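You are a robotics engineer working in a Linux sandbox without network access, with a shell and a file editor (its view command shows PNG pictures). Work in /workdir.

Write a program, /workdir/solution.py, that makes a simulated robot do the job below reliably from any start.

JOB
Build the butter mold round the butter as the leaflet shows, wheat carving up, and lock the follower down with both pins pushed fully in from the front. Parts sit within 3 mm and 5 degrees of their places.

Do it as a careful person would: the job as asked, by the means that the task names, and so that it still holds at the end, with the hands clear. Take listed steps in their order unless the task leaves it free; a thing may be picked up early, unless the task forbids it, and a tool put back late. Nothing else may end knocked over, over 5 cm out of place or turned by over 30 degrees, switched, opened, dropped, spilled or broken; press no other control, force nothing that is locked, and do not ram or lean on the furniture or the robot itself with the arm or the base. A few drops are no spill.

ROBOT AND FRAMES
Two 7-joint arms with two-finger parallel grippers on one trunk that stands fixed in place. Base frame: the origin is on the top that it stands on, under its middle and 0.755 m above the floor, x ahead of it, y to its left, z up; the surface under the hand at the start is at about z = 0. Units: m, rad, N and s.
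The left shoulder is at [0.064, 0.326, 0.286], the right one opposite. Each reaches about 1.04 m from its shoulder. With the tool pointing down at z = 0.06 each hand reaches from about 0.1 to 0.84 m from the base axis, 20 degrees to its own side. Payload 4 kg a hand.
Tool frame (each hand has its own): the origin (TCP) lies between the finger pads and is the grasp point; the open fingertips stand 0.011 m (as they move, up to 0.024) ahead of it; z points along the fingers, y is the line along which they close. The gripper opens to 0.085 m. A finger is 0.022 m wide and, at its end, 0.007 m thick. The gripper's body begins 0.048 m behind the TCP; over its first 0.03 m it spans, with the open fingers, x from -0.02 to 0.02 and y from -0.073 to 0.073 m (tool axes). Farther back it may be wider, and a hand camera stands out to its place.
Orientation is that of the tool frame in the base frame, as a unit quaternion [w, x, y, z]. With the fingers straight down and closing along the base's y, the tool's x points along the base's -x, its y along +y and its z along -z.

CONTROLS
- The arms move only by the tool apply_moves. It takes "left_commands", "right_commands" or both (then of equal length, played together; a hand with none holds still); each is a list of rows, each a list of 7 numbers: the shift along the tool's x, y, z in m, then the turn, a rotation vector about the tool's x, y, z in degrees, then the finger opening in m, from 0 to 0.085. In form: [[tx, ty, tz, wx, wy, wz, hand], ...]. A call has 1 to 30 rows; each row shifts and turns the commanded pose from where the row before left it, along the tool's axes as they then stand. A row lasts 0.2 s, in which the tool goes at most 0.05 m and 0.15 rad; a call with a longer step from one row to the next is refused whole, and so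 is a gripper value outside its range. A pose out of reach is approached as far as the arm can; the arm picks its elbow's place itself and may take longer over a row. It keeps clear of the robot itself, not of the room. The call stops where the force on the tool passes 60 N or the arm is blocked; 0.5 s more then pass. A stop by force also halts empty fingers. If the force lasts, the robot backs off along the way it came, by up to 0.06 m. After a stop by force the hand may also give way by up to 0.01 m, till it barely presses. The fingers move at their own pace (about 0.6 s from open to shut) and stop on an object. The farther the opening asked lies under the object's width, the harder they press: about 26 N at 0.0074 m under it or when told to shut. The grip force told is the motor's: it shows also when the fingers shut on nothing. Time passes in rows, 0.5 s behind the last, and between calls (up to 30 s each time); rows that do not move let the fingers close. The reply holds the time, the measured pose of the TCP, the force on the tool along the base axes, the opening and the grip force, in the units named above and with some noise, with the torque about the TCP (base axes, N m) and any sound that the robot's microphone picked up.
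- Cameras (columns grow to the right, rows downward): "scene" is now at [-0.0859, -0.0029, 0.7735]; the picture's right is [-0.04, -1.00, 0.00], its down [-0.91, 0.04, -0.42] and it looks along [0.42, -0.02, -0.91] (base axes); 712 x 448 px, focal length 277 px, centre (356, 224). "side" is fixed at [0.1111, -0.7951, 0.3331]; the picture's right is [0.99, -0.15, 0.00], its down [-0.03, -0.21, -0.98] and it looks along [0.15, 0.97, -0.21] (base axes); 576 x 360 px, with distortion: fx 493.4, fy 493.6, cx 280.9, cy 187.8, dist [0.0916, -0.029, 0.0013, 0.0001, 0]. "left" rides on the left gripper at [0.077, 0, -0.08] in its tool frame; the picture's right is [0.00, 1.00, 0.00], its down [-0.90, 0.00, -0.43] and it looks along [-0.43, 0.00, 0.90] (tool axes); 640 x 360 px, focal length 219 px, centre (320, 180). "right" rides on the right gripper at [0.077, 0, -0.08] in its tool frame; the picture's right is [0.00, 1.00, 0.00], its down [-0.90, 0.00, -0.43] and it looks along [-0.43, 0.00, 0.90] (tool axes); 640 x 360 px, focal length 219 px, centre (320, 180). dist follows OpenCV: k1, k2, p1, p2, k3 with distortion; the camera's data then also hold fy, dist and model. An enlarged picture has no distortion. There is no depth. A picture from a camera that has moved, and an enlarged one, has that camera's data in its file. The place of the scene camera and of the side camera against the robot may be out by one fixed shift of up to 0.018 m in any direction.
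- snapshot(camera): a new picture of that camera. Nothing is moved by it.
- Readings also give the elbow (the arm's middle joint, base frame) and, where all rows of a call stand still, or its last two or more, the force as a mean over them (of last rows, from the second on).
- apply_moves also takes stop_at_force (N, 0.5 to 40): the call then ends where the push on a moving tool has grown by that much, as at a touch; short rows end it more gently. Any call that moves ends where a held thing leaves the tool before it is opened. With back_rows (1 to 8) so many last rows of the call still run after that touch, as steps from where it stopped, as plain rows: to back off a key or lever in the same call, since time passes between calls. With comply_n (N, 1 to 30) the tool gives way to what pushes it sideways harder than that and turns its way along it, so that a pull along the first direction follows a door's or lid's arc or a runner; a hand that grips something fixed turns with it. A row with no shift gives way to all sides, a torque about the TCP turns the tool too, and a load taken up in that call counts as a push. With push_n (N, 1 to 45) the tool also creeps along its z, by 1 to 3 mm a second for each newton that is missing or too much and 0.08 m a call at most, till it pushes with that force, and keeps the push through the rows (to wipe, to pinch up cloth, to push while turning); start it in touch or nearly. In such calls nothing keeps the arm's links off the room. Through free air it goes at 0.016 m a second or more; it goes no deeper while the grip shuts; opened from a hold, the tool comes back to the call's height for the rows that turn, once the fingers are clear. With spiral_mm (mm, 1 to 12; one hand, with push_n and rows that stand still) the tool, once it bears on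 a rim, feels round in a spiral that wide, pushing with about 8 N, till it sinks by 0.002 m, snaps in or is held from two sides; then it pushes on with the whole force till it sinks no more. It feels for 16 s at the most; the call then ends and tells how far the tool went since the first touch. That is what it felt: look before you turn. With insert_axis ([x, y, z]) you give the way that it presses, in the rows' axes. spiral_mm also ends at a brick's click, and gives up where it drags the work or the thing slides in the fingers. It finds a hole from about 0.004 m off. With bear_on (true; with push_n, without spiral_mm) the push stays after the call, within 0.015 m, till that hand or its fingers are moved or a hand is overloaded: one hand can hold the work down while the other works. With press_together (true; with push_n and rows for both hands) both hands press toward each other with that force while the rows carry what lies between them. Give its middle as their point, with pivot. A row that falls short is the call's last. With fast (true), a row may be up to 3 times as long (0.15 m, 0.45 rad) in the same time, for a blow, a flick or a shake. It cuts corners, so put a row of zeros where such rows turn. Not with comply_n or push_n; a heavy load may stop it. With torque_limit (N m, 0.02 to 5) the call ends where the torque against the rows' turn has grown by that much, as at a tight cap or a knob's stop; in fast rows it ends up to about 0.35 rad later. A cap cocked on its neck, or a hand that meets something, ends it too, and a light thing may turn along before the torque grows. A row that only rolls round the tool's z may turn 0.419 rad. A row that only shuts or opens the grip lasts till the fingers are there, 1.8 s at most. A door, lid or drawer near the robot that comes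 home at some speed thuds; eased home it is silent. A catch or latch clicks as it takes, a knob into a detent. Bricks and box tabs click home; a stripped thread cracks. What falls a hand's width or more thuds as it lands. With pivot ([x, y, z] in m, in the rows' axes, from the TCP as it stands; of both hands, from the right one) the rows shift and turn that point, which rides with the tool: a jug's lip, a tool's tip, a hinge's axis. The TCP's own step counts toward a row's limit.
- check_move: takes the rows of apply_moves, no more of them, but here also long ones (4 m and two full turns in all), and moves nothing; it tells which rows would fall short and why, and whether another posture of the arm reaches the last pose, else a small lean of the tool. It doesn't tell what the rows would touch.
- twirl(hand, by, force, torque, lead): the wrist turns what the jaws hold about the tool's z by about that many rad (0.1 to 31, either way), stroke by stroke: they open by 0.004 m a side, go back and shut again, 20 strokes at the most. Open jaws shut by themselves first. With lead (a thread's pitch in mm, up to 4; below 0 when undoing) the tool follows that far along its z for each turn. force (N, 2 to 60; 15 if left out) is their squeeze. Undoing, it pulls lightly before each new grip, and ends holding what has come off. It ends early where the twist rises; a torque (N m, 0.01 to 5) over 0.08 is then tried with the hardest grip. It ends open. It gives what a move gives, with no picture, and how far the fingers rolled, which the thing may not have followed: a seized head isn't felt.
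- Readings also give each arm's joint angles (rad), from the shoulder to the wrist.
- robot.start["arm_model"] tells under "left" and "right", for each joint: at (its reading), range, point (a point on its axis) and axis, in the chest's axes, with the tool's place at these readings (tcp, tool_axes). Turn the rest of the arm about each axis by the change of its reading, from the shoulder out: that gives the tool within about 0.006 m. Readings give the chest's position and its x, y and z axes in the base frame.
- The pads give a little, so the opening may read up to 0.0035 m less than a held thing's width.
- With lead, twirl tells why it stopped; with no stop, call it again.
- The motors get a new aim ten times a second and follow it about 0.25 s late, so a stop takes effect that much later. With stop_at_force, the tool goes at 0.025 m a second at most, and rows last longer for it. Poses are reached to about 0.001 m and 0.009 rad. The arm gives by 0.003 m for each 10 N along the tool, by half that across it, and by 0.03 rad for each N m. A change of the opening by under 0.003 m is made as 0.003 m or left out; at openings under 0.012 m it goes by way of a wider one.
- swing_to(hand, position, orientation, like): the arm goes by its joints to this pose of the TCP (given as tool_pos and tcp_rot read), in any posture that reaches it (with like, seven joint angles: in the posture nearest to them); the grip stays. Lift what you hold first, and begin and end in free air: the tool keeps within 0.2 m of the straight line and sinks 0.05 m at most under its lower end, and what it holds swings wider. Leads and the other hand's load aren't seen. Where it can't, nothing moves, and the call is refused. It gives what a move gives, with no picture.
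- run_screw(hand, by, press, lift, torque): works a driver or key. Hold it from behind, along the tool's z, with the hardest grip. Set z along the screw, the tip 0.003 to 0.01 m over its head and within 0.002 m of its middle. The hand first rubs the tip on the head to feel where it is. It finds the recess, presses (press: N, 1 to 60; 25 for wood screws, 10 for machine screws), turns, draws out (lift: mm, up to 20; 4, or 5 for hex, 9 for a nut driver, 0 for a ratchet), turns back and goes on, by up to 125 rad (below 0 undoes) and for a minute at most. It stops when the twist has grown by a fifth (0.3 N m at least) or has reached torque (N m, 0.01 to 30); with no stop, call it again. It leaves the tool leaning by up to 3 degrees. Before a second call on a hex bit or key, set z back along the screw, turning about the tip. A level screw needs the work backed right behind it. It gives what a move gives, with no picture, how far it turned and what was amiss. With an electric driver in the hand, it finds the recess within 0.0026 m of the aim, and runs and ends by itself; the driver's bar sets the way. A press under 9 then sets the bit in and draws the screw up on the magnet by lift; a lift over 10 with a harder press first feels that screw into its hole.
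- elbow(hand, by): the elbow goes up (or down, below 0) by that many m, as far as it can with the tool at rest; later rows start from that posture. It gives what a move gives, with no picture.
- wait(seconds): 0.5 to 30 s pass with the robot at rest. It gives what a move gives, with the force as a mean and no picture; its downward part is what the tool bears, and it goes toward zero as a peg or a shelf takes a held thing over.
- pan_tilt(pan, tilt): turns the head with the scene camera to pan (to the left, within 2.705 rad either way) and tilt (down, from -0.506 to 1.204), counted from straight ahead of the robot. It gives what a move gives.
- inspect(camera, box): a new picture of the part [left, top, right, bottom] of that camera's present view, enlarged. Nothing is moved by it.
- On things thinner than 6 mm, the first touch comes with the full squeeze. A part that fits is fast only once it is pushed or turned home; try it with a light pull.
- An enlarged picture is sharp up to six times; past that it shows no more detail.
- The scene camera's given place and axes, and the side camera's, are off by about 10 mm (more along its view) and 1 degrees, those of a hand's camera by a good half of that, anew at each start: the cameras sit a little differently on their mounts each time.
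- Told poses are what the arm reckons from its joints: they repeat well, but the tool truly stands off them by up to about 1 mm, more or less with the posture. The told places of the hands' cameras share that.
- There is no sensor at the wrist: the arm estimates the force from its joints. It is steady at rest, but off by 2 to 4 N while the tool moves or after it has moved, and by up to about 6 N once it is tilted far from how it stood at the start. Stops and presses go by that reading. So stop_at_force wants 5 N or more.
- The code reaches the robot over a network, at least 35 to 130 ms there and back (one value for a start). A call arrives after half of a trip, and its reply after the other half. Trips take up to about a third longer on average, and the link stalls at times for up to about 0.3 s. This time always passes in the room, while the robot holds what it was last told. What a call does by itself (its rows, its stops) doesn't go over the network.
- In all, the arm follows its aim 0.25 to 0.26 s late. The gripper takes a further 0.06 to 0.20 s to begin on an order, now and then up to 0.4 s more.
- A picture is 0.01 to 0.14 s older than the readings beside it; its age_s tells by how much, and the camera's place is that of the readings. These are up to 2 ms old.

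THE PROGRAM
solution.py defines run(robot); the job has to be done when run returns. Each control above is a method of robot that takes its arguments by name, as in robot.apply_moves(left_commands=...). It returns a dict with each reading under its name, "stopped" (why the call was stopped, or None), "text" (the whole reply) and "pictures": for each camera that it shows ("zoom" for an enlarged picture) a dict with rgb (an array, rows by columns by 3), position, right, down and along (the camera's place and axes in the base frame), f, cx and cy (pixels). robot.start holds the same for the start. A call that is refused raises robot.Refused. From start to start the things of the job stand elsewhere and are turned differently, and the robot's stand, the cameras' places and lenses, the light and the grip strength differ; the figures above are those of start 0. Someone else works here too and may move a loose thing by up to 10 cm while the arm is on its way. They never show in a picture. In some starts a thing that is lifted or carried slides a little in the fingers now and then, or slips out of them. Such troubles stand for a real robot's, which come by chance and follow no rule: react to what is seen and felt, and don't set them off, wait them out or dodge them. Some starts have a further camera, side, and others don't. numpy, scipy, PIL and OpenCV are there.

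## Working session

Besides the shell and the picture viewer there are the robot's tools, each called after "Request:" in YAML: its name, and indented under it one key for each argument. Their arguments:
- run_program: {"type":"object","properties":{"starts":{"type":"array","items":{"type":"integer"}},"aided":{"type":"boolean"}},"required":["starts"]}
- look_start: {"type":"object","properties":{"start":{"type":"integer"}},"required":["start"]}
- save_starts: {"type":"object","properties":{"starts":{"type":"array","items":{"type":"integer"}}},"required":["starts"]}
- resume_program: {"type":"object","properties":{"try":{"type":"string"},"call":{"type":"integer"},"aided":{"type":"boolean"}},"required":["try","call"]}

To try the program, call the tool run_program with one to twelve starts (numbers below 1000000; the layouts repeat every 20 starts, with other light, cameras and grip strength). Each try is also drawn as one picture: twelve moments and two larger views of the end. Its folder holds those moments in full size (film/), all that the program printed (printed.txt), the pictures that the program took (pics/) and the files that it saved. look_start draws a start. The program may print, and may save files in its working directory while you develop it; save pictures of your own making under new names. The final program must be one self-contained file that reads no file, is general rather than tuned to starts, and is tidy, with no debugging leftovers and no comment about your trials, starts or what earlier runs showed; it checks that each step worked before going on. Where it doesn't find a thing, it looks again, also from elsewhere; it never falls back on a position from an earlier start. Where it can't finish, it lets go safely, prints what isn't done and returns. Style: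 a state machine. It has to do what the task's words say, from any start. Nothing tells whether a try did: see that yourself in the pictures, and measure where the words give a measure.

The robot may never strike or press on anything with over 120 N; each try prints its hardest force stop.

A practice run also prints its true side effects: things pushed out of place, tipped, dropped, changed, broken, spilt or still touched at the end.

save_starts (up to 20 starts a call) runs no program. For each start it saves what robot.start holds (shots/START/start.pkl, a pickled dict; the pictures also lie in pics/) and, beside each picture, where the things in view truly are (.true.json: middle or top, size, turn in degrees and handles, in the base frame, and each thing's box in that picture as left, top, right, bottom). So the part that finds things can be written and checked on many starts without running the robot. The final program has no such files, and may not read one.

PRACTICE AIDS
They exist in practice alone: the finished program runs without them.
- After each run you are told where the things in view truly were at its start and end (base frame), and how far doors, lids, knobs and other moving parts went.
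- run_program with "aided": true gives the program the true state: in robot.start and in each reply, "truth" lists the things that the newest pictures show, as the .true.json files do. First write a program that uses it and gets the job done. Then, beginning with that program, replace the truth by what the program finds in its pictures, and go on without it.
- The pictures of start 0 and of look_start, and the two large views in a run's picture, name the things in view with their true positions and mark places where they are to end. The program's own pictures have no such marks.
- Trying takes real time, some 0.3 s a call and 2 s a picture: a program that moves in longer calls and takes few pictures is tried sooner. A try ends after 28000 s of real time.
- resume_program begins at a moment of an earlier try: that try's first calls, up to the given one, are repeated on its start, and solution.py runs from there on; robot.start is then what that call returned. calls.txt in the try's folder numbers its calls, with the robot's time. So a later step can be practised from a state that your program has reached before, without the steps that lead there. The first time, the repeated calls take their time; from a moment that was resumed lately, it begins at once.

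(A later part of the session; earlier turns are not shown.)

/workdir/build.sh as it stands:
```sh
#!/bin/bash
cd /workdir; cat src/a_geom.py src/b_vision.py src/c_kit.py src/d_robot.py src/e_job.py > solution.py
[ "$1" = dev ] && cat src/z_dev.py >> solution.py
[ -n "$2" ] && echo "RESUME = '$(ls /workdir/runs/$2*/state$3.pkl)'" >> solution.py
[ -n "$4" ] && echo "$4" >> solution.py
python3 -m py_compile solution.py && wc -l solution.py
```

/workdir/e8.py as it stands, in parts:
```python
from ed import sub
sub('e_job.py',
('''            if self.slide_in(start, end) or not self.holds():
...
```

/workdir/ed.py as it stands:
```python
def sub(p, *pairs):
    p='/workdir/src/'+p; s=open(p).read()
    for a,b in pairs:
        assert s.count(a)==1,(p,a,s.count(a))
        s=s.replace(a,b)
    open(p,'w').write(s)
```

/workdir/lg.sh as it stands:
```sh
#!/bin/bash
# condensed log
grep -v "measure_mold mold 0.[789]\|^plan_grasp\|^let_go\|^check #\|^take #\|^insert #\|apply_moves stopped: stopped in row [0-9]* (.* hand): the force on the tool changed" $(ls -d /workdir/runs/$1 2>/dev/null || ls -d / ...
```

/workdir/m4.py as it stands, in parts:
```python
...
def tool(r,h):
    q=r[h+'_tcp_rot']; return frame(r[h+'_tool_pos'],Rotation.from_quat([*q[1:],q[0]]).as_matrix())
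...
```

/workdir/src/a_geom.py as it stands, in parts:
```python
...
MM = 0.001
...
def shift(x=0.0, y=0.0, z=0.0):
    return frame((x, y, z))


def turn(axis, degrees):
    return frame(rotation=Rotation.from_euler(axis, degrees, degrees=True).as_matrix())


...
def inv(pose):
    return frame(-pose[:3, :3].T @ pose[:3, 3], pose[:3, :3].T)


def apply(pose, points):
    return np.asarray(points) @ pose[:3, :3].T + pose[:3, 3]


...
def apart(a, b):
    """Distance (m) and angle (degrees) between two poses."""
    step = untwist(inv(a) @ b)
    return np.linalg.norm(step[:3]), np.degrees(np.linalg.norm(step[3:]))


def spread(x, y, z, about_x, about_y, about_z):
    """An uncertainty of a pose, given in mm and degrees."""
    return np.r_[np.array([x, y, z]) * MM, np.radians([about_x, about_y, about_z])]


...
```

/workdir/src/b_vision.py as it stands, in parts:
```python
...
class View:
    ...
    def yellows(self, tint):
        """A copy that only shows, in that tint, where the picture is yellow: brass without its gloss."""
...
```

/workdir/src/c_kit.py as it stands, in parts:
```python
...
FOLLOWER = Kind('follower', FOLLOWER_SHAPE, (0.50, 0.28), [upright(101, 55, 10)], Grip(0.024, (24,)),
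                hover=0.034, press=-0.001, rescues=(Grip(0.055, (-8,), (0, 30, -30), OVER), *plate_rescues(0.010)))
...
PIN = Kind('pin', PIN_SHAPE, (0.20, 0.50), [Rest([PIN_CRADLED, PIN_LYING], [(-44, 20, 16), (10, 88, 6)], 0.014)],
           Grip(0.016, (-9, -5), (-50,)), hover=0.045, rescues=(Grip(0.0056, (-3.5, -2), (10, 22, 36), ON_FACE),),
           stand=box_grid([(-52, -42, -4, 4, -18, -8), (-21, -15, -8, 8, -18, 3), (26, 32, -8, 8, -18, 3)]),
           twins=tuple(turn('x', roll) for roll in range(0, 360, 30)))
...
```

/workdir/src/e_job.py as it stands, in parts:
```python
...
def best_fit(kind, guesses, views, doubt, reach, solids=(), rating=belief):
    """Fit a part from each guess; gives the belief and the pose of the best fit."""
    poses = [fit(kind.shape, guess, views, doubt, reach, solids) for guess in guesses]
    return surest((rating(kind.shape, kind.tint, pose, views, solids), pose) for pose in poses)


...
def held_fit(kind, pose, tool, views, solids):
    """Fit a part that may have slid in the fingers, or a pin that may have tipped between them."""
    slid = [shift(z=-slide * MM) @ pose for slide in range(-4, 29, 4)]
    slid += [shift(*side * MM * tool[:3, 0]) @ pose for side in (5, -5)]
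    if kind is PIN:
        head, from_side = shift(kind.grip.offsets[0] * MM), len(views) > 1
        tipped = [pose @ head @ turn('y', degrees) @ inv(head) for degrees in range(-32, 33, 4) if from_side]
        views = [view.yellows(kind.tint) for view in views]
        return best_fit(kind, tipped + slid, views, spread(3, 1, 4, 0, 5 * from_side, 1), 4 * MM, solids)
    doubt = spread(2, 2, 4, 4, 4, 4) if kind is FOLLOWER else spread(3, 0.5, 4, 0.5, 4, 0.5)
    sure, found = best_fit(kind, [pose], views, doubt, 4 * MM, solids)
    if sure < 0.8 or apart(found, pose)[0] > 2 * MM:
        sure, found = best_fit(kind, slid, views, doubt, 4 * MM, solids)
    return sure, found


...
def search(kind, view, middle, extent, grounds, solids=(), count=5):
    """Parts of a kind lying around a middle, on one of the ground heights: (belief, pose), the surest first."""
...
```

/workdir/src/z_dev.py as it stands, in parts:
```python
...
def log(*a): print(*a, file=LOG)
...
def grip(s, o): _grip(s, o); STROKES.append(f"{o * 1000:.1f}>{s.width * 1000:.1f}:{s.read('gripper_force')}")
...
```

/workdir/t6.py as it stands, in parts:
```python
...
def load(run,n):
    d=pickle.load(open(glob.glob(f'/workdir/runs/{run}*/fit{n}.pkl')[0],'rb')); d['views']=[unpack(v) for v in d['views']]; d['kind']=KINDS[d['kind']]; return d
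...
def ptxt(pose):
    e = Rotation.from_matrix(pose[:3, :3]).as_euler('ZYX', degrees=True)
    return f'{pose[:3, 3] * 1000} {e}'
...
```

```bash
cd /workdir; cat > e_tmp.py <<'EOF'
from ed import sub
sub('e_job.py',
('''    """Fit a part that may have slid in the fingers, or a pin that may have tipped between them."""
    slid = [shift(z=-slide * MM) @ pose for slide in range(-4, 29, 4)]
    slid += [shift(*side * MM * tool[:3, 0]) @ pose for side in (5, -5)]
    if kind is PIN:
        head, from_side = shift(kind.grip.offsets[0] * MM), len(views) > 1
        tipped = [pose @ head @ turn('y', degrees) @ inv(head) for degrees in range(-32, 33, 4) if from_side]
        views = [view.yellows(kind.tint) for view in views]
        return best_fit(kind, tipped + slid, views, spread(3, 1, 4, 0, 5 * from_side, 1), 4 * MM, solids)
    doubt = spread(2, 2, 4, 4, 4, 4) if kind is FOLLOWER else spread(3, 0.5, 4, 0.5, 4, 0.5)
    sure, found = best_fit(kind, [pose], views, doubt, 4 * MM, solids)
    if sure < 0.8 or apart(found, pose)[0] > 2 * MM:
        sure, found = best_fit(kind, slid, views, doubt, 4 * MM, solids)
    return sure, found
''','''    """Fit a part that may have slid in the fingers or, if held by a round head, have tipped between them."""
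    def tipped(head, axes, most, step):
        turns = [turn(axis, degrees) for axis in axes for degrees in range(-most, most + 1, step)]
        return [pose @ head @ tipping @ inv(head) for tipping in turns]

    slid = [shift(z=-slide * MM) @ pose for slide in range(-4, 29, 4)]
    slid += [shift(*side * MM * tool[:3, 0]) @ pose for side in (5, -5)]
    if kind is PIN:
        from_side = len(views) > 1
        guesses = tipped(shift(kind.grip.offsets[0] * MM), 'y' * from_side, 32, 4) + slid
        views = [view.yellows(kind.tint) for view in views]
        return best_fit(kind, guesses, views, spread(3, 1, 4, 0, 5 * from_side, 1), 4 * MM, solids)
    if kind is FOLLOWER:
        guesses = tipped(shift(z=43 * MM), 'xy', 24, 6) + slid
        return best_fit(kind, guesses, views, spread(2, 2, 4, 4, 4, 4), 4 * MM, solids)
    doubt = spread(3, 0.5, 4, 0.5, 4, 0.5)
    sure, found = best_fit(kind, [pose], views, doubt, 4 * MM, solids)
    if sure < 0.8 or apart(found, pose)[0] > 2 * MM:
        sure, found = best_fit(kind, slid, views, doubt, 4 * MM, solids)
    return sure, found
'''))
EOF
python3 e_tmp.py; rm e_tmp.py
cat > t40.py <<'EOF'
from t6 import *
import re,sys
from multiprocessing import Pool
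jobs=[]
for run in sys.argv[1:]:
  for r in sorted(glob.glob(f'runs/{run}*')):
    prev=-9
    for l in open(r+'/log.txt'):
        m=re.search(r'\[(\d+)\] measure_hold follower',l)
        if m:
            n=int(m[1])
            if n!=prev+1: jobs.append((r[5:],n))
            prev=n
def f(j):
    d=load(*j); g=d['guesses'][0]; tool=d['views'][0].covers
    t=time.time(); s,p=held_fit(FOLLOWER,g,min((c[0] for c in tool),key=lambda T:np.linalg.norm(T[:3,3]-g[:3,3])),d['views'],d['solids'])
    b=FOLLOWER.shape.corners; c=apply(p,(b.min(0)+b.max(0))/2); T=d['truth'][0]
    return f"{j} {s:.2f} {ptxt(p)} err {(c-T['centre'])*1000} yaw {T['yaw']} tilt {T['tilt']} moved {apart(g,p)[1]:.1f} {time.time()-t:.0f}s"
with Pool(4) as P:
    for o in P.map(f,jobs): print(o)
EOF
nproc; OMP_NUM_THREADS=1 python3 t40.py 048 046 | sed 's/  */ /g'
```

```text
2
('048_start459', 5) 0.72 [213.73 -21.91 137.27] [-93.61 0.07 -1.06] err [-0.78 -0.98 0.26] yaw 86.0 tilt 1 moved 3.7 3s
('048_start459', 8) 0.65 [214.49 -21.59 106.53] [-90.48 0.1 -0.45] err [-0.3 -0.64 0.53] yaw 90.0 tilt 0 moved 0.3 3s
('048_start459', 11) 0.68 [215.37 -20.82 106.46] [-90.1 0.49 0.33] err [-0.78 -1.05 0.46] yaw 90.0 tilt 1 moved 0.5 3s
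('048_start459', 14) 0.70 [214.94 -11.61 89.98] [-89.81 11.73 0.01] err [-0.05 -1.1 0.42] yaw 90.0 tilt 12 moved 11.7 3s
('048_start459', 17) 0.53 [215.54 -1.56 112.18] [-90.59 19.03 -0. ] err [0.45 6.64 4.7 ] yaw 90.0 tilt 17 moved 18.0 3s
('048_start459', 20) 0.57 [214.8 -6.28 119.67] [-90.49 16.13 -0.07] err [-0.23 4.22 2.61] yaw 90.0 tilt 17 moved 15.1 3s
('048_start459', 23) 0.57 [214.75 -3.38 131.57] [-88.7 18.13 0.55] err [-0.32 5.22 3.23] yaw 90.0 tilt 17 moved 16.9 3s
('048_start459', 34) 0.80 [215.6 -21.63 136.71] [90.21 -0.09 0.34] err [-0.24 -0.67 -0.29] yaw -90.0 tilt 0 moved 0.3 3s
('048_start459', 37) 0.79 [214.73 -20.59 106.9 ] [90.1 0.5 0.21] err [-0.17 -0.35 -0.1 ] yaw -90.0 tilt 1 moved 0.2 3s
('048_start459', 40) 0.77 [219.84 -20.31 106.25] [90.3 0.11 -6.35] err [-0.15 -0.28 0.09] yaw -90.0 tilt 6 moved 6.5 3s
('048_start459', 43) 0.86 [217.21 -20.21 88.19] [89.92 -0.14 -1.75] err [ 1.38 -0.28 0.18] yaw -90.0 tilt 3 moved 2.3 3s
('046_start301', 70) 0.81 [215.02 -18.52 135.3 ] [-89.9 -0.09 -0.34] err [-0.82 1.52 0.3 ] yaw 90.0 tilt 0 moved 0.4 3s
('046_start301', 72) 0.81 [214.28 -18.84 105.81] [-89.92 0.49 -0.2 ] err [-0.63 0.93 0.81] yaw 90.0 tilt 1 moved 0.3 3s
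('046_start348', 93) 0.81 [265.51 32.04 136.1 ] [-89.83 0.09 -0.31] err [-0.34 1. 0.1 ] yaw -90.0 tilt 0 moved 0.3 3s
('046_start348', 95) 0.77 [264.07 31.88 105.72] [-89.78 0. -0.44] err [-0.72 1.88 0.72] yaw -90.0 tilt 0 moved 0.2 3s
('046_start370', 66) 0.80 [212.74 -69.18 135.26] [-90.28 -0.37 0. ] err [-1.26 0.99 0.26] yaw 90.0 tilt 0 moved 0.3 3s
('046_start370', 68) 0.83 [212.99 -69.17 105.76] [-89.76 0.19 0.14] err [-1.08 0.74 0.76] yaw 90.0 tilt 0 moved 0.2 3s
('046_start392', 66) 0.79 [262.49 29.15 137.11] [-93. -0.55 -0.09] err [-1.46 -0.59 1.11] yaw 87.0 tilt 1 moved 3.3 3s
('046_start392', 69) 0.77 [263.21 30.35 106.17] [-89.8 0.05 -0.35] err [-0.63 0.32 1.17] yaw 90.0 tilt 0 moved 0.5 3s
('046_start415', 61) 0.82 [265.96 28.57 136.95] [89.7 -0.22 0.13] err [ 0.02 -0.54 -0.05] yaw -90.0 tilt 0 moved 0.4 3s
('046_start415', 63) 0.82 [264.87 30.07 106.31] [90.15 -0.43 0.25] err [-0.01 -1.13 0.31] yaw -90.0 tilt 0 moved 0.3 3s
('046_start437', 62) 0.75 [263.02 -66.57 136.15] [-89.84 -0.07 0.12] err [-0.03 1.46 0.15] yaw -90.0 tilt 0 moved 0.2 3s
('046_start437', 65) 0.76 [265.13 -68.88 106.56] [-89.86 0.04 -0.83] err [-0.48 2.1 0.56] yaw -90.0 tilt 0 moved 1.0 3s
('046_start459', 66) 0.67 [214.77 -21.7 138.21] [-93.99 -0.28 -0.54] err [ 0.04 -0.59 0.21] yaw 86.0 tilt 1 moved 3.5 3s
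('046_start459', 69) 0.64 [214.72 -21.31 106.7 ] [-90.43 -0.27 -0.27] err [-0.15 -1.19 0.7 ] yaw 90.0 tilt 0 moved 0.3 1s
```

```bash
cd /workdir; cat > e_tmp.py <<'EOF'
from ed import sub
sub('e_job.py',
("""        guesses = tipped(shift(kind.grip.offsets[0] * MM), 'y' * from_side, 32, 4) + slid
""","""        guesses = tipped(shift(kind.grip.offsets[0] * MM), 'y', 32, 4) + slid if from_side else slid
"""))
EOF
python3 e_tmp.py; rm e_tmp.py; cp -r src src_v5; ./build.sh dev
```

```text
1908 solution.py
```

Request:
run_program:
  starts: [500,501,502,503,504,505,506,509,511,513]
  aided: true

```text
start 500: the program ran to its end; ended at 668 s after 388 calls; force stops 0; side effects: none; picture: runs/049_start500/film.png
truly, at the start (base frame, m): carved wheat block middle [0.168, 0.223, 0.017], turned 142.0 degrees; short end wall middle [0.355, 0.315, 0.046], turned 0.0 degrees; long side wall middle [0.33, -0.185, 0.046], turned -90.0 degrees; locking pin middle [0.236, -0.14, 0.03], turned -90.0 degrees; short end wall middle [0.355, 0.25, 0.046], turned 0.0 degrees; long side wall middle [0.395, -0.185, 0.046], turned -90.0 degrees; locking pin middle [0.236, -0.215, 0.03], turned -90.0 degrees; worked butter middle [0.388, 0.095, 0.023], turned -90.0 degrees; follower middle [0.3, 0.185, 0.039], turned 0.0 degrees; butter making board middle [0.3, 0.03, 0.017], turned -90.0 degrees; soapstone slab middle [0.265, 0.03, 0.028], turned -90.0 degrees; leaflet middle [0.665, 0.1, 0.133], turned -90.0 degrees; dinner candle middle [0.685, 0.421, 0.238], turned 118.0 degrees
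truly, at the end (base frame, m): carved wheat block middle [0.265, 0.03, 0.044], turned -90.0 degrees; short end wall middle [0.266, 0.087, 0.064], turned 0.0 degrees; long side wall middle [0.299, 0.03, 0.064], turned -90.0 degrees; locking pin middle [0.259, -0.002, 0.086], turned -90.0 degrees; short end wall middle [0.266, -0.027, 0.064], turned 0.0 degrees; long side wall middle [0.231, 0.029, 0.064], turned -90.0 degrees; locking pin middle [0.259, 0.06, 0.086], turned -90.0 degrees; worked butter middle [0.265, 0.029, 0.061], turned -90.0 degrees; follower middle [0.266, 0.03, 0.099], turned -90.0 degrees; dinner candle middle [0.685, 0.421, 0.238], turned 118.0 degrees; dinner candle middle [0.695, 0.583, 0.238], turned 83.0 degrees; salt shaker middle [0.584, -0.627, 0.06], turned -108.0 degrees
truly, parts that move: serving turntable turns from 0 (shut) to 360 (open) degrees: -0 at the start, -0 to -0 on the way, -0 at the end
The mold is built and both pins are in.
{'find_part': 9, 'approach': 10, 'carry': 9, 'dropped': 0, 'put_back': 0, 'push_pin': 2, 'hand_over': 0, 'survey': 0} 949

start 501: the program ran to its end; ended at 680 s after 377 calls; force stops 0; side effects: none; picture: runs/049_start501/film.png
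truly, at the start (base frame, m): carved wheat block middle [0.188, 0.265, 0.018], turned -97.0 degrees; short end wall middle [0.305, 0.265, 0.046], turned 0.0 degrees; long side wall middle [0.28, -0.235, 0.046], turned -90.0 degrees; locking pin middle [0.186, -0.19, 0.03], turned -90.0 degrees; short end wall middle [0.305, 0.2, 0.046], turned 0.0 degrees; long side wall middle [0.345, -0.235, 0.046], turned -90.0 degrees; locking pin middle [0.186, -0.265, 0.03], turned -90.0 degrees; worked butter middle [0.338, 0.045, 0.023], turned -90.0 degrees; follower middle [0.25, 0.135, 0.039], turned 0.0 degrees; dinner candle middle [0.602, 0.371, 0.238], turned 63.0 degrees; leaflet middle [0.615, 0.05, 0.133], turned -90.0 degrees; candlestick middle [0.602, 0.37, 0.07], turned -122.0 degrees; butter making board middle [0.25, -0.02, 0.017], turned -90.0 degrees; soapstone slab middle [0.215, -0.02, 0.028], turned -90.0 degrees; dinner candle middle [0.645, 0.539, 0.238], turned 95.0 degrees
truly, at the end (base frame, m): carved wheat block middle [0.216, -0.02, 0.044], turned -90.0 degrees; short end wall middle [0.216, 0.037, 0.064], turned 0.0 degrees; long side wall middle [0.25, -0.021, 0.064], turned -90.0 degrees; locking pin middle [0.209, 0.01, 0.086], turned -90.0 degrees; short end wall middle [0.216, -0.077, 0.064], turned 0.0 degrees; long side wall middle [0.182, -0.021, 0.064], turned -90.0 degrees; locking pin middle [0.21, -0.052, 0.086], turned -90.0 degrees; worked butter middle [0.215, -0.02, 0.061], turned -90.0 degrees; follower middle [0.216, -0.02, 0.099], turned 90.0 degrees; dinner candle middle [0.602, 0.371, 0.238], turned 63.0 degrees; dinner candle middle [0.645, 0.539, 0.238], turned 95.0 degrees; candlestick middle [0.602, 0.37, 0.07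], turned -122.0 degrees; serving turntable middle [0.591, -0.567, 0.022], turned to -0.0 degrees (shut 0.0, open 360.0); turntable foot middle [0.591, -0.567, 0.007], turned -62.0 degrees
truly, parts that move: serving turntable turns from 0 (shut) to 360 (open) degrees: -0 at the start, -0 to -0 on the way, -0 at the end
The mold is built and both pins are in.
{'find_part': 9, 'approach': 9, 'carry': 9, 'dropped': 0, 'put_back': 0, 'push_pin': 2, 'hand_over': 0, 'survey': 0} 995

start 502: the program ran to its end; ended at 659 s after 362 calls; force stops 0; side effects: none; picture: runs/049_start502/film.png
truly, at the start (base frame, m): carved wheat block middle [0.199, 0.252, 0.018], turned -86.0 degrees; short end wall middle [0.305, 0.265, 0.046], turned 0.0 degrees; long side wall middle [0.28, -0.235, 0.046], turned -90.0 degrees; locking pin middle [0.186, -0.19, 0.03], turned -90.0 degrees; short end wall middle [0.305, 0.2, 0.046], turned 0.0 degrees; long side wall middle [0.345, -0.235, 0.046], turned -90.0 degrees; locking pin middle [0.186, -0.265, 0.03], turned -90.0 degrees; worked butter middle [0.355, -0.021, 0.023], turned -96.0 degrees; follower middle [0.25, 0.135, 0.039], turned 0.0 degrees; dinner candle middle [0.629, 0.39, 0.238], turned 93.0 degrees; leaflet middle [0.615, 0.05, 0.133], turned -90.0 degrees; butter making board middle [0.25, -0.02, 0.017], turned -90.0 degrees; soapstone slab middle [0.215, -0.02, 0.028], turned -90.0 degrees; candlestick middle [0.629, 0.388, 0.07], turned -91.0 degrees; dinner candle middle [0.624, 0.541, 0.238], turned 85.0 degrees
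truly, at the end (base frame, m): carved wheat block middle [0.215, -0.02, 0.044], turned -90.0 degrees; short end wall middle [0.216, 0.037, 0.064], turned 0.0 degrees; long side wall middle [0.249, -0.021, 0.064], turned -90.0 degrees; locking pin middle [0.209, 0.01, 0.086], turned -90.0 degrees; short end wall middle [0.216, -0.077, 0.064], turned 0.0 degrees; long side wall middle [0.181, -0.021, 0.064], turned -90.0 degrees; locking pin middle [0.209, -0.052, 0.086], turned -90.0 degrees; worked butter middle [0.215, -0.019, 0.061], turned -90.0 degrees; follower middle [0.216, -0.02, 0.099], turned 90.0 degrees; dinner candle middle [0.624, 0.541, 0.238], turned 85.0 degrees; dinner candle middle [0.629, 0.39, 0.238], turned 93.0 degrees; salt shaker middle [0.596, -0.65, 0.06], turned -86.0 degrees; serving turntable middle [0.613, -0.541, 0.022], turned to -0.0 degrees (shut 0.0, open 360.0); candlestick middle [0.624, 0.539, 0.07], turned -99.0 degrees
truly, parts that move: serving turntable turns from 0 (shut) to 360 (open) degrees: -0 at the start, -0 to -0 on the way, -0 at the end
The mold is built and both pins are in.
{'find_part': 9, 'approach': 9, 'carry': 9, 'dropped': 0, 'put_back': 0, 'push_pin': 2, 'hand_over': 0, 'survey': 0} 901

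start 503: the program ran to its end; ended at 662 s after 387 calls; force stops 0; side effects: none; picture: runs/049_start503/film.png
truly, at the start (base frame, m): carved wheat block middle [0.222, 0.257, 0.018], turned 60.0 degrees; short end wall middle [0.355, 0.265, 0.046], turned 0.0 degrees; long side wall middle [0.33, -0.235, 0.046], turned -90.0 degrees; locking pin middle [0.236, -0.19, 0.03], turned -90.0 degrees; short end wall middle [0.355, 0.2, 0.046], turned 0.0 degrees; long side wall middle [0.395, -0.235, 0.046], turned -90.0 degrees; locking pin middle [0.236, -0.265, 0.03], turned -90.0 degrees; worked butter middle [0.39, 0.029, 0.023], turned -105.0 degrees; follower middle [0.3, 0.135, 0.039], turned 0.0 degrees; leaflet middle [0.665, 0.05, 0.133], turned -90.0 degrees; dinner candle middle [0.683, 0.396, 0.238], turned 68.0 degrees; soapstone slab middle [0.265, -0.02, 0.028], turned -90.0 degrees; butter making board middle [0.3, -0.02, 0.017], turned -90.0 degrees; dinner candle middle [0.644, 0.537, 0.238], turned 95.0 degrees; candlestick middle [0.683, 0.394, 0.07], turned -116.0 degrees
truly, at the end (base frame, m): carved wheat block middle [0.265, -0.02, 0.044], turned 90.0 degrees; short end wall middle [0.266, 0.037, 0.064], turned 0.0 degrees; long side wall middle [0.299, -0.02, 0.064], turned -90.0 degrees; locking pin middle [0.259, 0.01, 0.086], turned -90.0 degrees; short end wall middle [0.266, -0.077, 0.064], turned 0.0 degrees; long side wall middle [0.231, -0.021, 0.064], turned -90.0 degrees; locking pin middle [0.259, -0.052, 0.086], turned -90.0 degrees; worked butter middle [0.265, -0.02, 0.061], turned -90.0 degrees; follower middle [0.266, -0.02, 0.099], turned -90.0 degrees; dinner candle middle [0.644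, 0.537, 0.238], turned 95.0 degrees; dinner candle middle [0.683, 0.396, 0.238], turned 68.0 degrees; salt shaker middle [0.577, -0.637, 0.06], turned -116.0 degrees
truly, parts that move: serving turntable turns from 0 (shut) to 360 (open) degrees: -0 at the start, -0 to -0 on the way, -0 at the end
The mold is built and both pins are in.
{'find_part': 9, 'approach': 9, 'carry': 9, 'dropped': 0, 'put_back': 0, 'push_pin': 2, 'hand_over': 0, 'survey': 0} 958

start 504: the program ran to its end; ended at 747 s after 453 calls; force stops 0; side effects: none; picture: runs/049_start504/film.png
truly, at the start (base frame, m): carved wheat block middle [0.196, 0.317, 0.018], turned 178.0 degrees; short end wall middle [0.355, 0.315, 0.046], turned 0.0 degrees; long side wall middle [0.33, -0.185, 0.046], turned -90.0 degrees; locking pin middle [0.236, -0.14, 0.03], turned -90.0 degrees; short end wall middle [0.355, 0.25, 0.046], turned 0.0 degrees; long side wall middle [0.395, -0.185, 0.046], turned -90.0 degrees; locking pin middle [0.236, -0.215, 0.03], turned -90.0 degrees; worked butter middle [0.388, 0.095, 0.023], turned -90.0 degrees; follower middle [0.3, 0.185, 0.039], turned 0.0 degrees; dinner candle middle [0.693, 0.418, 0.238], turned 109.0 degrees; dinner candle middle [0.628, 0.573, 0.238], turned 119.0 degrees; soapstone slab middle [0.265, 0.03, 0.028], turned -90.0 degrees; butter making board middle [0.3, 0.03, 0.017], turned -90.0 degrees; candlestick middle [0.693, 0.417, 0.07], turned -75.0 degrees; candlestick middle [0.629, 0.572, 0.07], turned -65.0 degrees; leaflet middle [0.665, 0.1, 0.133], turned -90.0 degrees
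truly, at the end (base frame, m): carved wheat block middle [0.265, 0.03, 0.044], turned -90.0 degrees; short end wall middle [0.266, 0.087, 0.064], turned 0.0 degrees; long side wall middle [0.299, 0.03, 0.064], turned -90.0 degrees; locking pin middle [0.259, 0.061, 0.086], turned -90.0 degrees; short end wall middle [0.266, -0.027, 0.064], turned 0.0 degrees; long side wall middle [0.231, 0.03, 0.064], turned -90.0 degrees; locking pin middle [0.259, -0.002, 0.086], turned -90.0 degrees; worked butter middle [0.265, 0.03, 0.061], turned -90.0 degrees; follower middle [0.266, 0.03, 0.099], turned 90.0 degrees; dinner candle middle [0.628, 0.573, 0.238], turned 119.0 degrees; dinner candle middle [0.693, 0.418, 0.238], turned 109.0 degrees
truly, parts that move: serving turntable turns from 0 (shut) to 360 (open) degrees: -0 at the start, -0 to -0 on the way, -0 at the end
The mold is built and both pins are in.
{'find_part': 11, 'approach': 10, 'carry': 10, 'dropped': 0, 'put_back': 1, 'push_pin': 2, 'hand_over': 0, 'survey': 1} 1010

start 505: the program ran to its end; ended at 131 s after 44 calls; force stops 0; side effects: none; picture: runs/049_start505/film.png
truly, at the start (base frame, m): carved wheat block middle [0.181, 0.259, 0.018], turned 55.0 degrees; short end wall middle [0.305, 0.265, 0.046], turned 0.0 degrees; long side wall middle [0.28, -0.235, 0.046], turned -90.0 degrees; locking pin middle [0.186, -0.19, 0.03], turned -90.0 degrees; short end wall middle [0.305, 0.2, 0.046], turned 0.0 degrees; long side wall middle [0.345, -0.235, 0.046], turned -90.0 degrees; locking pin middle [0.186, -0.265, 0.03], turned -90.0 degrees; worked butter middle [0.338, 0.045, 0.023], turned -90.0 degrees; follower middle [0.25, 0.135, 0.039], turned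 0.0 degrees; dinner candle middle [0.6, 0.354, 0.238], turned 88.0 degrees; candlestick middle [0.6, 0.353, 0.07], turned -96.0 degrees; dinner candle middle [0.617, 0.529, 0.238], turned 122.0 degrees; leaflet middle [0.615, 0.05, 0.133], turned -90.0 degrees; butter making board middle [0.25, -0.02, 0.017], turned -90.0 degrees; soapstone slab middle [0.215, -0.02, 0.028], turned -90.0 degrees; candlestick middle [0.618, 0.528, 0.07], turned -62.0 degrees
truly, at the end (base frame, m): carved wheat block middle [0.181, 0.259, 0.018], turned 55.0 degrees; short end wall middle [0.305, 0.265, 0.046], turned 0.0 degrees; long side wall middle [0.28, -0.235, 0.046], turned -90.0 degrees; locking pin middle [0.186, -0.19, 0.03], turned -90.0 degrees; short end wall middle [0.305, 0.2, 0.046], turned 0.0 degrees; long side wall middle [0.345, -0.235, 0.046], turned -90.0 degrees; locking pin middle [0.186, -0.265, 0.03], turned -90.0 degrees; worked butter middle [0.338, 0.045, 0.023], turned -90.0 degrees; follower middle [0.25, 0.135, 0.039], turned 0.0 degrees; dinner candle middle [0.6, 0.354, 0.238], turned 88.0 degrees; dinner candle middle [0.617, 0.529, 0.238], turned 122.0 degrees; salt shaker middle [0.55, -0.702, 0.06], turned -100.0 degrees; candlestick middle [0.6, 0.353, 0.07], turned -96.0 degrees; candlestick middle [0.618, 0.528, 0.07], turned -62.0 degrees; serving turntable middle [0.593, -0.601, 0.022], turned to -0.0 degrees (shut 0.0, open 360.0)
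truly, parts that move: serving turntable turns from 0 (shut) to 360 (open) degrees: -0 at the start, -0 to -0 on the way, -0 at the end
Stopped: the left camera does not show the slab. Not done: the wheat block, the right end wall, the left end wall, the butter, the back wall, the front wall, the follower, the left pin, the right pin
{'find_part': 0, 'approach': 0, 'carry': 0, 'dropped': 0, 'put_back': 0, 'push_pin': 0, 'hand_over': 0, 'survey': 0} 230

start 506: the program ran to its end; ended at 634 s after 379 calls; force stops 0; side effects: none; picture: runs/049_start506/film.png
truly, at the start (base frame, m): carved wheat block middle [0.176, 0.225, 0.018], turned -109.0 degrees; short end wall middle [0.355, 0.315, 0.046], turned 0.0 degrees; long side wall middle [0.33, -0.185, 0.046], turned -90.0 degrees; locking pin middle [0.236, -0.14, 0.03], turned -90.0 degrees; short end wall middle [0.355, 0.25, 0.046], turned 0.0 degrees; long side wall middle [0.395, -0.185, 0.046], turned -90.0 degrees; locking pin middle [0.236, -0.215, 0.03], turned -90.0 degrees; worked butter middle [0.388, 0.095, 0.023], turned -90.0 degrees; follower middle [0.3, 0.185, 0.039], turned 0.0 degrees; dinner candle middle [0.685, 0.464, 0.238], turned 92.0 degrees; leaflet middle [0.665, 0.1, 0.133], turned -90.0 degrees; butter making board middle [0.3, 0.03, 0.017], turned -90.0 degrees; soapstone slab middle [0.265, 0.03, 0.028], turned -90.0 degrees; candlestick middle [0.685, 0.462, 0.07], turned -92.0 degrees; dinner candle middle [0.705, 0.587, 0.238], turned 92.0 degrees
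truly, at the end (base frame, m): carved wheat block middle [0.266, 0.03, 0.044], turned -90.0 degrees; short end wall middle [0.266, 0.086, 0.064], turned 0.0 degrees; long side wall middle [0.299, 0.029, 0.064], turned -90.0 degrees; locking pin middle [0.259, 0.06, 0.086], turned -90.0 degrees; short end wall middle [0.266, -0.027, 0.064], turned 0.0 degrees; long side wall middle [0.231, 0.029, 0.064], turned -90.0 degrees; locking pin middle [0.259, -0.002, 0.086], turned -90.0 degrees; worked butter middle [0.266, 0.03, 0.061], turned -90.0 degrees; follower middle [0.266, 0.03, 0.099], turned -90.0 degrees; dinner candle middle [0.685, 0.464, 0.238], turned 92.0 degrees; dinner candle middle [0.705, 0.587, 0.238], turned 92.0 degrees
The mold is built and both pins are in.
{'find_part': 9, 'approach': 9, 'carry': 9, 'dropped': 0, 'put_back': 0, 'push_pin': 2, 'hand_over': 0, 'survey': 0} 904

start 509: the program ran to its end; ended at 588 s after 334 calls; force stops 0; side effects: none; picture: runs/049_start509/film.png
truly, at the start (base frame, m): carved wheat block middle [0.198, 0.259, 0.018], turned 76.0 degrees; short end wall middle [0.355, 0.265, 0.046], turned 0.0 degrees; long side wall middle [0.33, -0.235, 0.046], turned -90.0 degrees; locking pin middle [0.236, -0.19, 0.03], turned -90.0 degrees; short end wall middle [0.355, 0.2, 0.046], turned 0.0 degrees; long side wall middle [0.395, -0.235, 0.046], turned -90.0 degrees; locking pin middle [0.236, -0.265, 0.03], turned -90.0 degrees; worked butter middle [0.388, 0.045, 0.023], turned -90.0 degrees; follower middle [0.3, 0.135, 0.039], turned 0.0 degrees; dinner candle middle [0.683, 0.387, 0.238], turned 100.0 degrees; leaflet middle [0.665, 0.05, 0.133], turned -90.0 degrees;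 candlestick middle [0.684, 0.385, 0.07], turned -84.0 degrees; soapstone slab middle [0.265, -0.02, 0.028], turned -90.0 degrees; butter making board middle [0.3, -0.02, 0.017], turned -90.0 degrees; dinner candle middle [0.671, 0.539, 0.238], turned 97.0 degrees; candlestick middle [0.671, 0.537, 0.07], turned -87.0 degrees
truly, at the end (base frame, m): carved wheat block middle [0.265, -0.021, 0.044], turned 90.0 degrees; short end wall middle [0.266, 0.036, 0.064], turned 0.0 degrees; long side wall middle [0.299, -0.021, 0.064], turned -90.0 degrees; locking pin middle [0.259, 0.011, 0.086], turned -90.0 degrees; short end wall middle [0.266, -0.077, 0.064], turned 0.0 degrees; long side wall middle [0.231, -0.021, 0.064], turned -90.0 degrees; locking pin middle [0.259, -0.052, 0.086], turned -90.0 degrees; worked butter middle [0.265, -0.021, 0.061], turned -90.0 degrees; follower middle [0.266, -0.021, 0.099], turned 90.0 degrees; dinner candle middle [0.671, 0.539, 0.238], turned 97.0 degrees; dinner candle middle [0.683, 0.387, 0.238], turned 100.0 degrees; salt shaker middle [0.572, -0.681, 0.06], turned -116.0 degrees
truly, parts that move: serving turntable turns from 0 (shut) to 360 (open) degrees: -0 at the start, -0 to -0 on the way, -0 at the end
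The mold is built and both pins are in.
{'find_part': 9, 'approach': 9, 'carry': 9, 'dropped': 0, 'put_back': 0, 'push_pin': 2, 'hand_over': 0, 'survey': 0} 847

start 511: the program ran to its end; ended at 770 s after 445 calls; force stops 0; side effects: none; picture: runs/049_start511/film.png
truly, at the start (base frame, m): carved wheat block middle [0.153, 0.194, 0.018], turned -70.0 degrees; short end wall middle [0.305, 0.215, 0.046], turned 0.0 degrees; long side wall middle [0.28, -0.285, 0.046], turned -90.0 degrees; locking pin middle [0.186, -0.24, 0.03], turned -90.0 degrees; short end wall middle [0.305, 0.15, 0.046], turned 0.0 degrees; long side wall middle [0.345, -0.285, 0.046], turned -90.0 degrees; locking pin middle [0.186, -0.315, 0.03], turned -90.0 degrees; worked butter middle [0.338, -0.005, 0.023], turned -90.0 degrees; follower middle [0.25, 0.085, 0.039], turned 0.0 degrees; dinner candle middle [0.616, 0.328, 0.238], turned 73.0 degrees; leaflet middle [0.615, 0.0, 0.133], turned -90.0 degrees; soapstone slab middle [0.215, -0.07, 0.028], turned -90.0 degrees; butter making board middle [0.25, -0.07, 0.017], turned -90.0 degrees
truly, at the end (base frame, m): carved wheat block middle [0.215, -0.07, 0.044], turned -90.0 degrees; short end wall middle [0.216, -0.013, 0.064], turned 0.0 degrees; long side wall middle [0.249, -0.07, 0.064], turned -90.0 degrees; locking pin middle [0.209, -0.039, 0.086], turned -90.0 degrees; short end wall middle [0.216, -0.127, 0.064], turned 0.0 degrees; long side wall middle [0.181, -0.07, 0.064], turned -90.0 degrees; locking pin middle [0.209, -0.101, 0.086], turned -90.0 degrees; worked butter middle [0.216, -0.07, 0.061], turned -90.0 degrees; follower middle [0.216, -0.069, 0.099], turned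 90.0 degrees; dinner candle middle [0.58, 0.472, 0.238], turned 100.0 degrees; dinner candle middle [0.616, 0.328, 0.238], turned 73.0 degrees; candlestick middle [0.58, 0.471, 0.07], turned -84.0 degrees; salt shaker middle [0.554, -0.641, 0.06], turned -95.0 degrees; serving turntable middle [0.589, -0.537, 0.022], turned to -0.0 degrees (shut 0.0, open 360.0); pepper shaker middle [0.605, -0.646, 0.06], turned -95.0 degrees
truly, parts that move: serving turntable turns from 0 (shut) to 360 (open) degrees: -0 at the start, -0 to -0 on the way, -0 at the end
The mold is built and both pins are in.
{'find_part': 10, 'approach': 11, 'carry': 10, 'dropped': 0, 'put_back': 0, 'push_pin': 2, 'hand_over': 1, 'survey': 1} 1024

start 513: the program ran to its end; ended at 618 s after 334 calls; force stops 0; side effects: none; picture: runs/049_start513/film.png
truly, at the start (base frame, m): carved wheat block middle [0.205, 0.154, 0.018], turned 159.0 degrees; short end wall middle [0.355, 0.165, 0.046], turned 0.0 degrees; long side wall middle [0.33, -0.335, 0.046], turned -90.0 degrees; locking pin middle [0.236, -0.29, 0.03], turned -90.0 degrees; short end wall middle [0.355, 0.1, 0.046], turned 0.0 degrees; long side wall middle [0.395, -0.335, 0.046], turned -90.0 degrees; locking pin middle [0.236, -0.365, 0.03], turned -90.0 degrees; worked butter middle [0.387, -0.119, 0.023], turned 75.0 degrees; follower middle [0.3, 0.035, 0.039], turned 0.0 degrees; dinner candle middle [0.655, 0.255, 0.238], turned 105.0 degrees; leaflet middle [0.665, -0.05, 0.133], turned -90.0 degrees; candlestick middle [0.656, 0.254, 0.07], turned -79.0 degrees; butter making board middle [0.3, -0.12, 0.017], turned -90.0 degrees; soapstone slab middle [0.265, -0.12, 0.028],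 turned -90.0 degrees; dinner candle middle [0.651, 0.431, 0.238], turned 104.0 degrees
truly, at the end (base frame, m): carved wheat block middle [0.265, -0.12, 0.044], turned 90.0 degrees; short end wall middle [0.266, -0.063, 0.064], turned 0.0 degrees; long side wall middle [0.299, -0.12, 0.064], turned -90.0 degrees; locking pin middle [0.259, -0.09, 0.086], turned -90.0 degrees; short end wall middle [0.266, -0.177, 0.064], turned 0.0 degrees; long side wall middle [0.231, -0.12, 0.064], turned -90.0 degrees; locking pin middle [0.259, -0.152, 0.086], turned -90.0 degrees; worked butter middle [0.265, -0.12, 0.061], turned 90.0 degrees; follower middle [0.266, -0.12, 0.099], turned 90.0 degrees; dinner candle middle [0.651, 0.431, 0.238], turned 104.0 degrees; dinner candle middle [0.655, 0.255, 0.238], turned 105.0 degrees
truly, parts that move: serving turntable turns from 0 (shut) to 360 (open) degrees: -0 at the start, -0 to -0 on the way, -0 at the end
The mold is built and both pins are in.
{'find_part': 9, 'approach': 9, 'carry': 9, 'dropped': 0, 'put_back': 0, 'push_pin': 2, 'hand_over': 0, 'survey': 0} 876
```

```bash
cd /workdir; cat runs/049_start505/log.txt | cut -c1-200; ls runs/049_start505/pics | head -50
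```

```text
prepare #0 t=0.0 real=0    
find_slab #6 t=19.9 real=22    
    search slab 0.06 [(0.54, 209, -18, 37), (0.53, 209, -5, 32)]
    search slab 0.06 [(0.57, 210, -27, 38), (0.52, 210, -17, 38)]
    search slab 0.06 [(0.67, 205, -16, 28), (0.51, 206, -26, 32)]
    search slab 0.06 [(0.55, 216, -11, 39), (0.52, 240, 4, 36)]
    search slab 0.06 [(0.51, 222, -11, 35), (0.51, 222, -24, 34)]
    search slab 0.06 [(0.63, 210, -12, 32)]
    search slab 0.06 [(0.6, 209, -16, 36)]
    search slab 0.06 [(0.55, 209, -30, 38), (0.52, 210, -17, 38)]
    search slab 0.06 [(0.68, 205, -16, 27)]
    search slab 0.06 [(0.54, 216, -11, 38), (0.53, 241, 110, 40), (0.52, 240, 4, 36)]
    search slab 0.06 [(0.51, 221, -11, 34)]
    search slab 0.06 [(0.61, 211, -12, 34), (0.51, 210, -26, 34)]
    search slab 0.06 [(0.6, 209, -16, 37), (0.53, 209, -7, 37)]
    search slab 0.06 [(0.54, 209, -30, 38), (0.52, 210, -17, 38)]
    search slab 0.06 [(0.67, 205, -16, 28)]
    search slab 0.06 [(0.55, 216, -11, 38), (0.51, 241, 110, 40), (0.51, 240, 4, 36)]
    search slab 0.06 [(0.54, 220, -23, 34), (0.5, 221, -11, 35)]
    search slab 0.06 [(0.59, 211, -14, 34)]
scene [0. 0. 0. 0. 0. 0.] [ 0. 10.]
left [ 0.4 -1.5 -2.8  1.7 -0.1 -0.1] [ 0.7 11.9]
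right [0. 0. 0. 0. 0. 0.] [ 0. 10.]
000_left.json
000_left.png
000_right.json
000_right.png
000_scene.json
000_scene.png
000_side.json
000_side.png
002_scene.json
002_scene.png
009_zoom.json
009_zoom.png
012_left.json
012_left.png
015_left.json
015_left.png
018_left.json
018_left.png
021_left.json
021_left.png
023_left.json
023_left.png
027_left.json
027_left.png
029_left.json
029_left.png
032_left.json
032_left.png
034_left.json
034_left.png
037_left.json
037_left.png
039_left.json
039_left.png
043_left.json
043_left.png
045_left.json
045_left.png
048_left.json
048_left.png
050_left.json
050_left.png
053_left.json
053_left.png
055_left.json
055_left.png
058_left.json
058_left.png
```

```bash
cd /workdir; ./lg.sh 049_start504 135 | grep -v "still_there\|check: \|search" | grep -n -B32 -A22 "^put_back"
```

```text
33- [20] approach end wall 0.84 [356. 315.9 10.3] [0. 0. 0.] err [1. 0.9 -1.7] ( 0.0 tilt 0)
34- [21] approach end wall 0.82 [0.8, 0.89] [356.5 315.2 12.4] [-0.2 0. 0.] err [1.5 0.2 0.4] ( 0.0 tilt 0)
35- move left True off [0.7 -0.4 -0.7] 0.2 [-0.7, 0.2, 1.3] 
36- [22] take end wall 0.87 [355.8 315.3 11.3] [-0.1 -0.1 0.2] err [0.8 0.2 -0.7] ( 0.0 tilt 0)
37-carry #102 t=225.4 real=359 (0.012, 36.3)
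38- [24] measure_hold end wall 0.52 [0.59, 0.47] [266.8 87.5 77.7] [179.6 1.1 0.] err [1.1 0.5 6.7] ( 0.0 tilt 1)
39- [25] measure_hold end wall 0.74 [0.74, 0.72] [267. 87.6 72.3] [179.8 1. -0.2] err [1.4 0.4 1.3] ( 0.0 tilt 1)
40- [27] measure_hold end wall 0.77 [0.8, 0.71] [266.5 87.2 47.6] [-179.7 0.2 -0.1] err [1.4 0.1 0.6] ( 0.0 tilt 0)
41- [28] measure_hold end wall 0.77 [0.8, 0.71] [266.5 87.2 47.6] [-179.7 0.2 -0.1] err [1.4 0.1 0.6] ( 0.0 tilt 0)
42- move left False off [-0.3 0.4 3.1] 0.3 [-0.4, 0.4, 0.6] 
43- [30] check end wall 0.79 [0.83, 0.74] [266.3 87.7 30.3] [-179.6 0.1 -0.4] err [1.3 0.5 0.3] ( 0.0 tilt 0)
44-find_part #118 t=242.2 real=388 the butter 
45-approach #123 t=250.7 real=396 ('left', 20, 0, 0, 0) 
46- [31] approach butter 0.96 [390.2 95.7 10.7] [89.8 0. 0.] err [2.2 0.7 -1.3] ( -90.0 tilt 0)
47- [32] approach butter 0.91 [0.86, 0.96] [389.5 95.4 11.9] [89.9 0. 0.] err [1.5 0.4 -0.1] ( -90.0 tilt 0)
48- move left True off [0.3 0.1 -0.] 0.3 [0.4, 0.5, 0.6] 
49- [33] take butter 0.98 [389.3 95.3 11.9] [89.9 -0.2 -0.1] err [1.3 0.2 -0.1] ( -90.0 tilt 0)
50- pinch 54.1>54.0:0.1 50.7>51.1:1.4 50.7>51.1:0.7 53.3>54.0:0.2 49.9>50.4:0.4 52.8>53.3:0.1 49.4>49.7:1.3 49.4>49.7:1.2 49.4>49.7:1.3 52
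51-carry #144 t=278.7 real=431 (0.0497, 1.4)
52- [35] measure_hold butter 0.41 [0.45, 0.37] [266.5 29.8 137.8] [90.4 -1.4 -0.1] err [-0.5 -22.5 48.8] ( -89.0 tilt 72)
53- [36] measure_hold butter 0.47 [0.57, 0.34] [266.1 28.7 111.8] [90.1 0.3 -0.2] err [-1. -23.2 22.8] ( -89.0 tilt 72)
54- [38] measure_hold butter 0.40 [0.47, 0.34] [266.1 29.4 146.5] [89.8 0.9 -0.3] err [-1. -22.4 47.5] ( -89.0 tilt 73)
55- [39] measure_hold butter 0.49 [0.61, 0.36] [266. 24.3 147.2] [89.9 -0.2 -0.3] err [-1. -27.7 48.2] ( -89.0 tilt 73)
56- [41] measure_hold butter 0.42 [0.45, 0.39] [265.8 30.3 153.5] [90. -0.8 -0.2] err [-1.2 -22.8 44.5] ( -89.0 tilt 73)
57- [42] measure_hold butter 0.51 [0.62, 0.38] [266.7 24.2 156.7] [90.1 -0.4 -0.1] err [-0.3 -28.8 47.7] ( -89.0 tilt 73)
58- [44] measure_hold butter 0.44 [0.51, 0.35] [266.9 30.9 104.2] [90. -1.2 0.] err [-0.1 -28.4 20.2] ( -90.0 tilt 55)
59- [45] measure_hold butter 0.57 [0.72, 0.37] [266.4 31.6 84.8] [89.7 -1.6 -0.1] err [-0.6 -27.7 0.8] ( -90.0 tilt 55)
60- move left False off [0.4 -1.6 1.4] 0.4 [-1.0, -0.8, 3.0] 
61- [47] measure_hold butter 0.39 [0.44, 0.35] [266.4 28.1 106.7] [90. -2.3 0.1] err [-0.6 -19.3 -21.3] ( -90.0 tilt 32)
62- [48] measure_hold butter 0.47 [0.43, 0.43] [266.1 28.1 94.4] [89.7 -0.1 -0.] err [-0.9 -18.9 -33.6] ( -90.0 tilt 32)
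63- [50] measure_hold butter 0.36 [0.4, 0.33] [266.7 27.7 118.1] [90. -0.5 0.] err [-0.3 -19.4 -19.9] ( -90.0 tilt 32)
64- [51] measure_hold butter 0.44 [0.54, 0.33] [266.7 26.3 122.7] [90. 0.9 0.1] err [-0.3 -20.5 -15.3] ( -90.0 tilt 32)
65:put_back #168 t=305.0 real=479 
66- move left True off [0.7 -1.3 0.7] 0.4 [2.9, -0.8, 1.7] 
67-survey #171 t=311.2 real=490 
68- free_fit took 6
69- [52] survey butter 0.92 [0.96, 0.93, 0.93, 0.96] [391.4 112.8 12.6] [-89.9 -0.2 -2.5] err [1.9 0.9 0.6] ( -90.0 tilt 0)
70-find_part #188 t=340.6 real=525 the butter 
71- [53] back_to_displaced end wall 0.86 [265.7 -27.3 29.5] [179.9 -0.1 -0.] err [0.7 -0.3 -0.5] ( 0.0 tilt 0)
72- [54] back_to_displaced end wall 0.43 [265.3 87.6 29.9] [-179.9 0.2 0.] err [0.2 -3.4 -0.1] ( 0.0 tilt 8)
73- [56] check end wall 0.52 [0.34, 0.69] [266.4 88.6 30.3] [179.4 0.3 -1.7] err [1.2 -3.4 0.3] ( 0.0 tilt 8)
74-find_part #194 t=354.0 real=538 the butter 
75-approach #197 t=358.4 real=543 ('right', 0, 0, 0, 0) 
76- [57] approach butter 0.92 [391.7 111.3 9.4] [-90. 0. 0.] err [1.7 -0.7 -2.6] ( -90.0 tilt 0)
77- [58] approach butter 0.94 [0.94, 0.99] [391.1 111.6 11.3] [-90. 0. 0.] err [1.1 -0.4 -0.7] ( -90.0 tilt 0)
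78- move right True off [0.5 -0. 0.2] 0.2 [-1.6, 0.7, 2.0] 
79- [59] take butter 0.99 [390.9 111.8 11.6] [-90. -0.3 0.1] err [0.9 -0.1 -0.4] ( -90.0 tilt 0)
80- pinch 54.1>54.0:0.0 50.7>51.1:0.0 53.3>54.0:0.1 49.9>50.4:0.4 52.8>53.3:0.0 49.4>49.7:0.7 52.5>52.3:0.0 49.1>49.7:0.8 52.4>52.8:0.0 49
81-carry #257 t=427.5 real=627 (0.0492, 2.2)
82- [61] measure_hold butter 0.94 [0.94, 0.94] [267.2 29.8 135.5] [-90.2 0.7 -0.] err [0.2 -0.3 -0.5] ( -90.0 tilt 0)
83- [63] measure_hold butter 0.95 [0.93, 0.98] [266. 30.3 105.7] [-90.2 0.4 -0.] err [1. -0.8 -0.3] ( -90.0 tilt 0)
84- move right True off [0.2 -0.8 -0.1] 0.1 [-1.2, 0.8, 0.9] 
85- [65] check butter 0.99 [0.99, 0.99] [265.5 29.8 50.5] [-90. 0.2 -0.2] err [0.5 -0.2 0.5] ( -90.0 tilt 0)
86-find_part #273 t=445.9 real=653 the back wall 
87-approach #278 t=455.9 real=664 ('left', 0, 0, 0, 0) 
```

```bash
cd /workdir; cat mont.py; python3 - <<'EOF'
import cv2,numpy as np
ims=[cv2.imread(f'runs/049_start505/pics/{n:03d}_left.png') for n in (12,15,18,21,23,27)]
cv2.imwrite('v/a.png',np.vstack([np.hstack(ims[i:i+2]) for i in (0,2,4)]))
EOF
```

```text
import cv2,numpy as np,sys
def mont(files,out,cols=2,gain=1.0,scale=1.0):
    ims=[cv2.imread(f) if isinstance(f,str) else f for f in files]
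    H=max(i.shape[0] for i in ims);W=max(i.shape[1] for i in ims)
    ims=[cv2.copyMakeBorder(i,0,H-i.shape[0],0,W-i.shape[1],cv2.BORDER_CONSTANT) for i in ims]
    while len(ims)%cols: ims.append(np.zeros_like(ims[0]))
    m=np.vstack([np.hstack(ims[i:i+cols]) for i in range(0,len(ims),cols)])
    if gain!=1: m=np.clip(m*gain,0,255).astype(np.uint8)
    if scale!=1: m=cv2.resize(m,None,fx=scale,fy=scale,interpolation=cv2.INTER_AREA if scale<1 else cv2.INTER_CUBIC)
    cv2.imwrite(out,m)
if __name__=='__main__': mont(sys.argv[2:],sys.argv[1])
```

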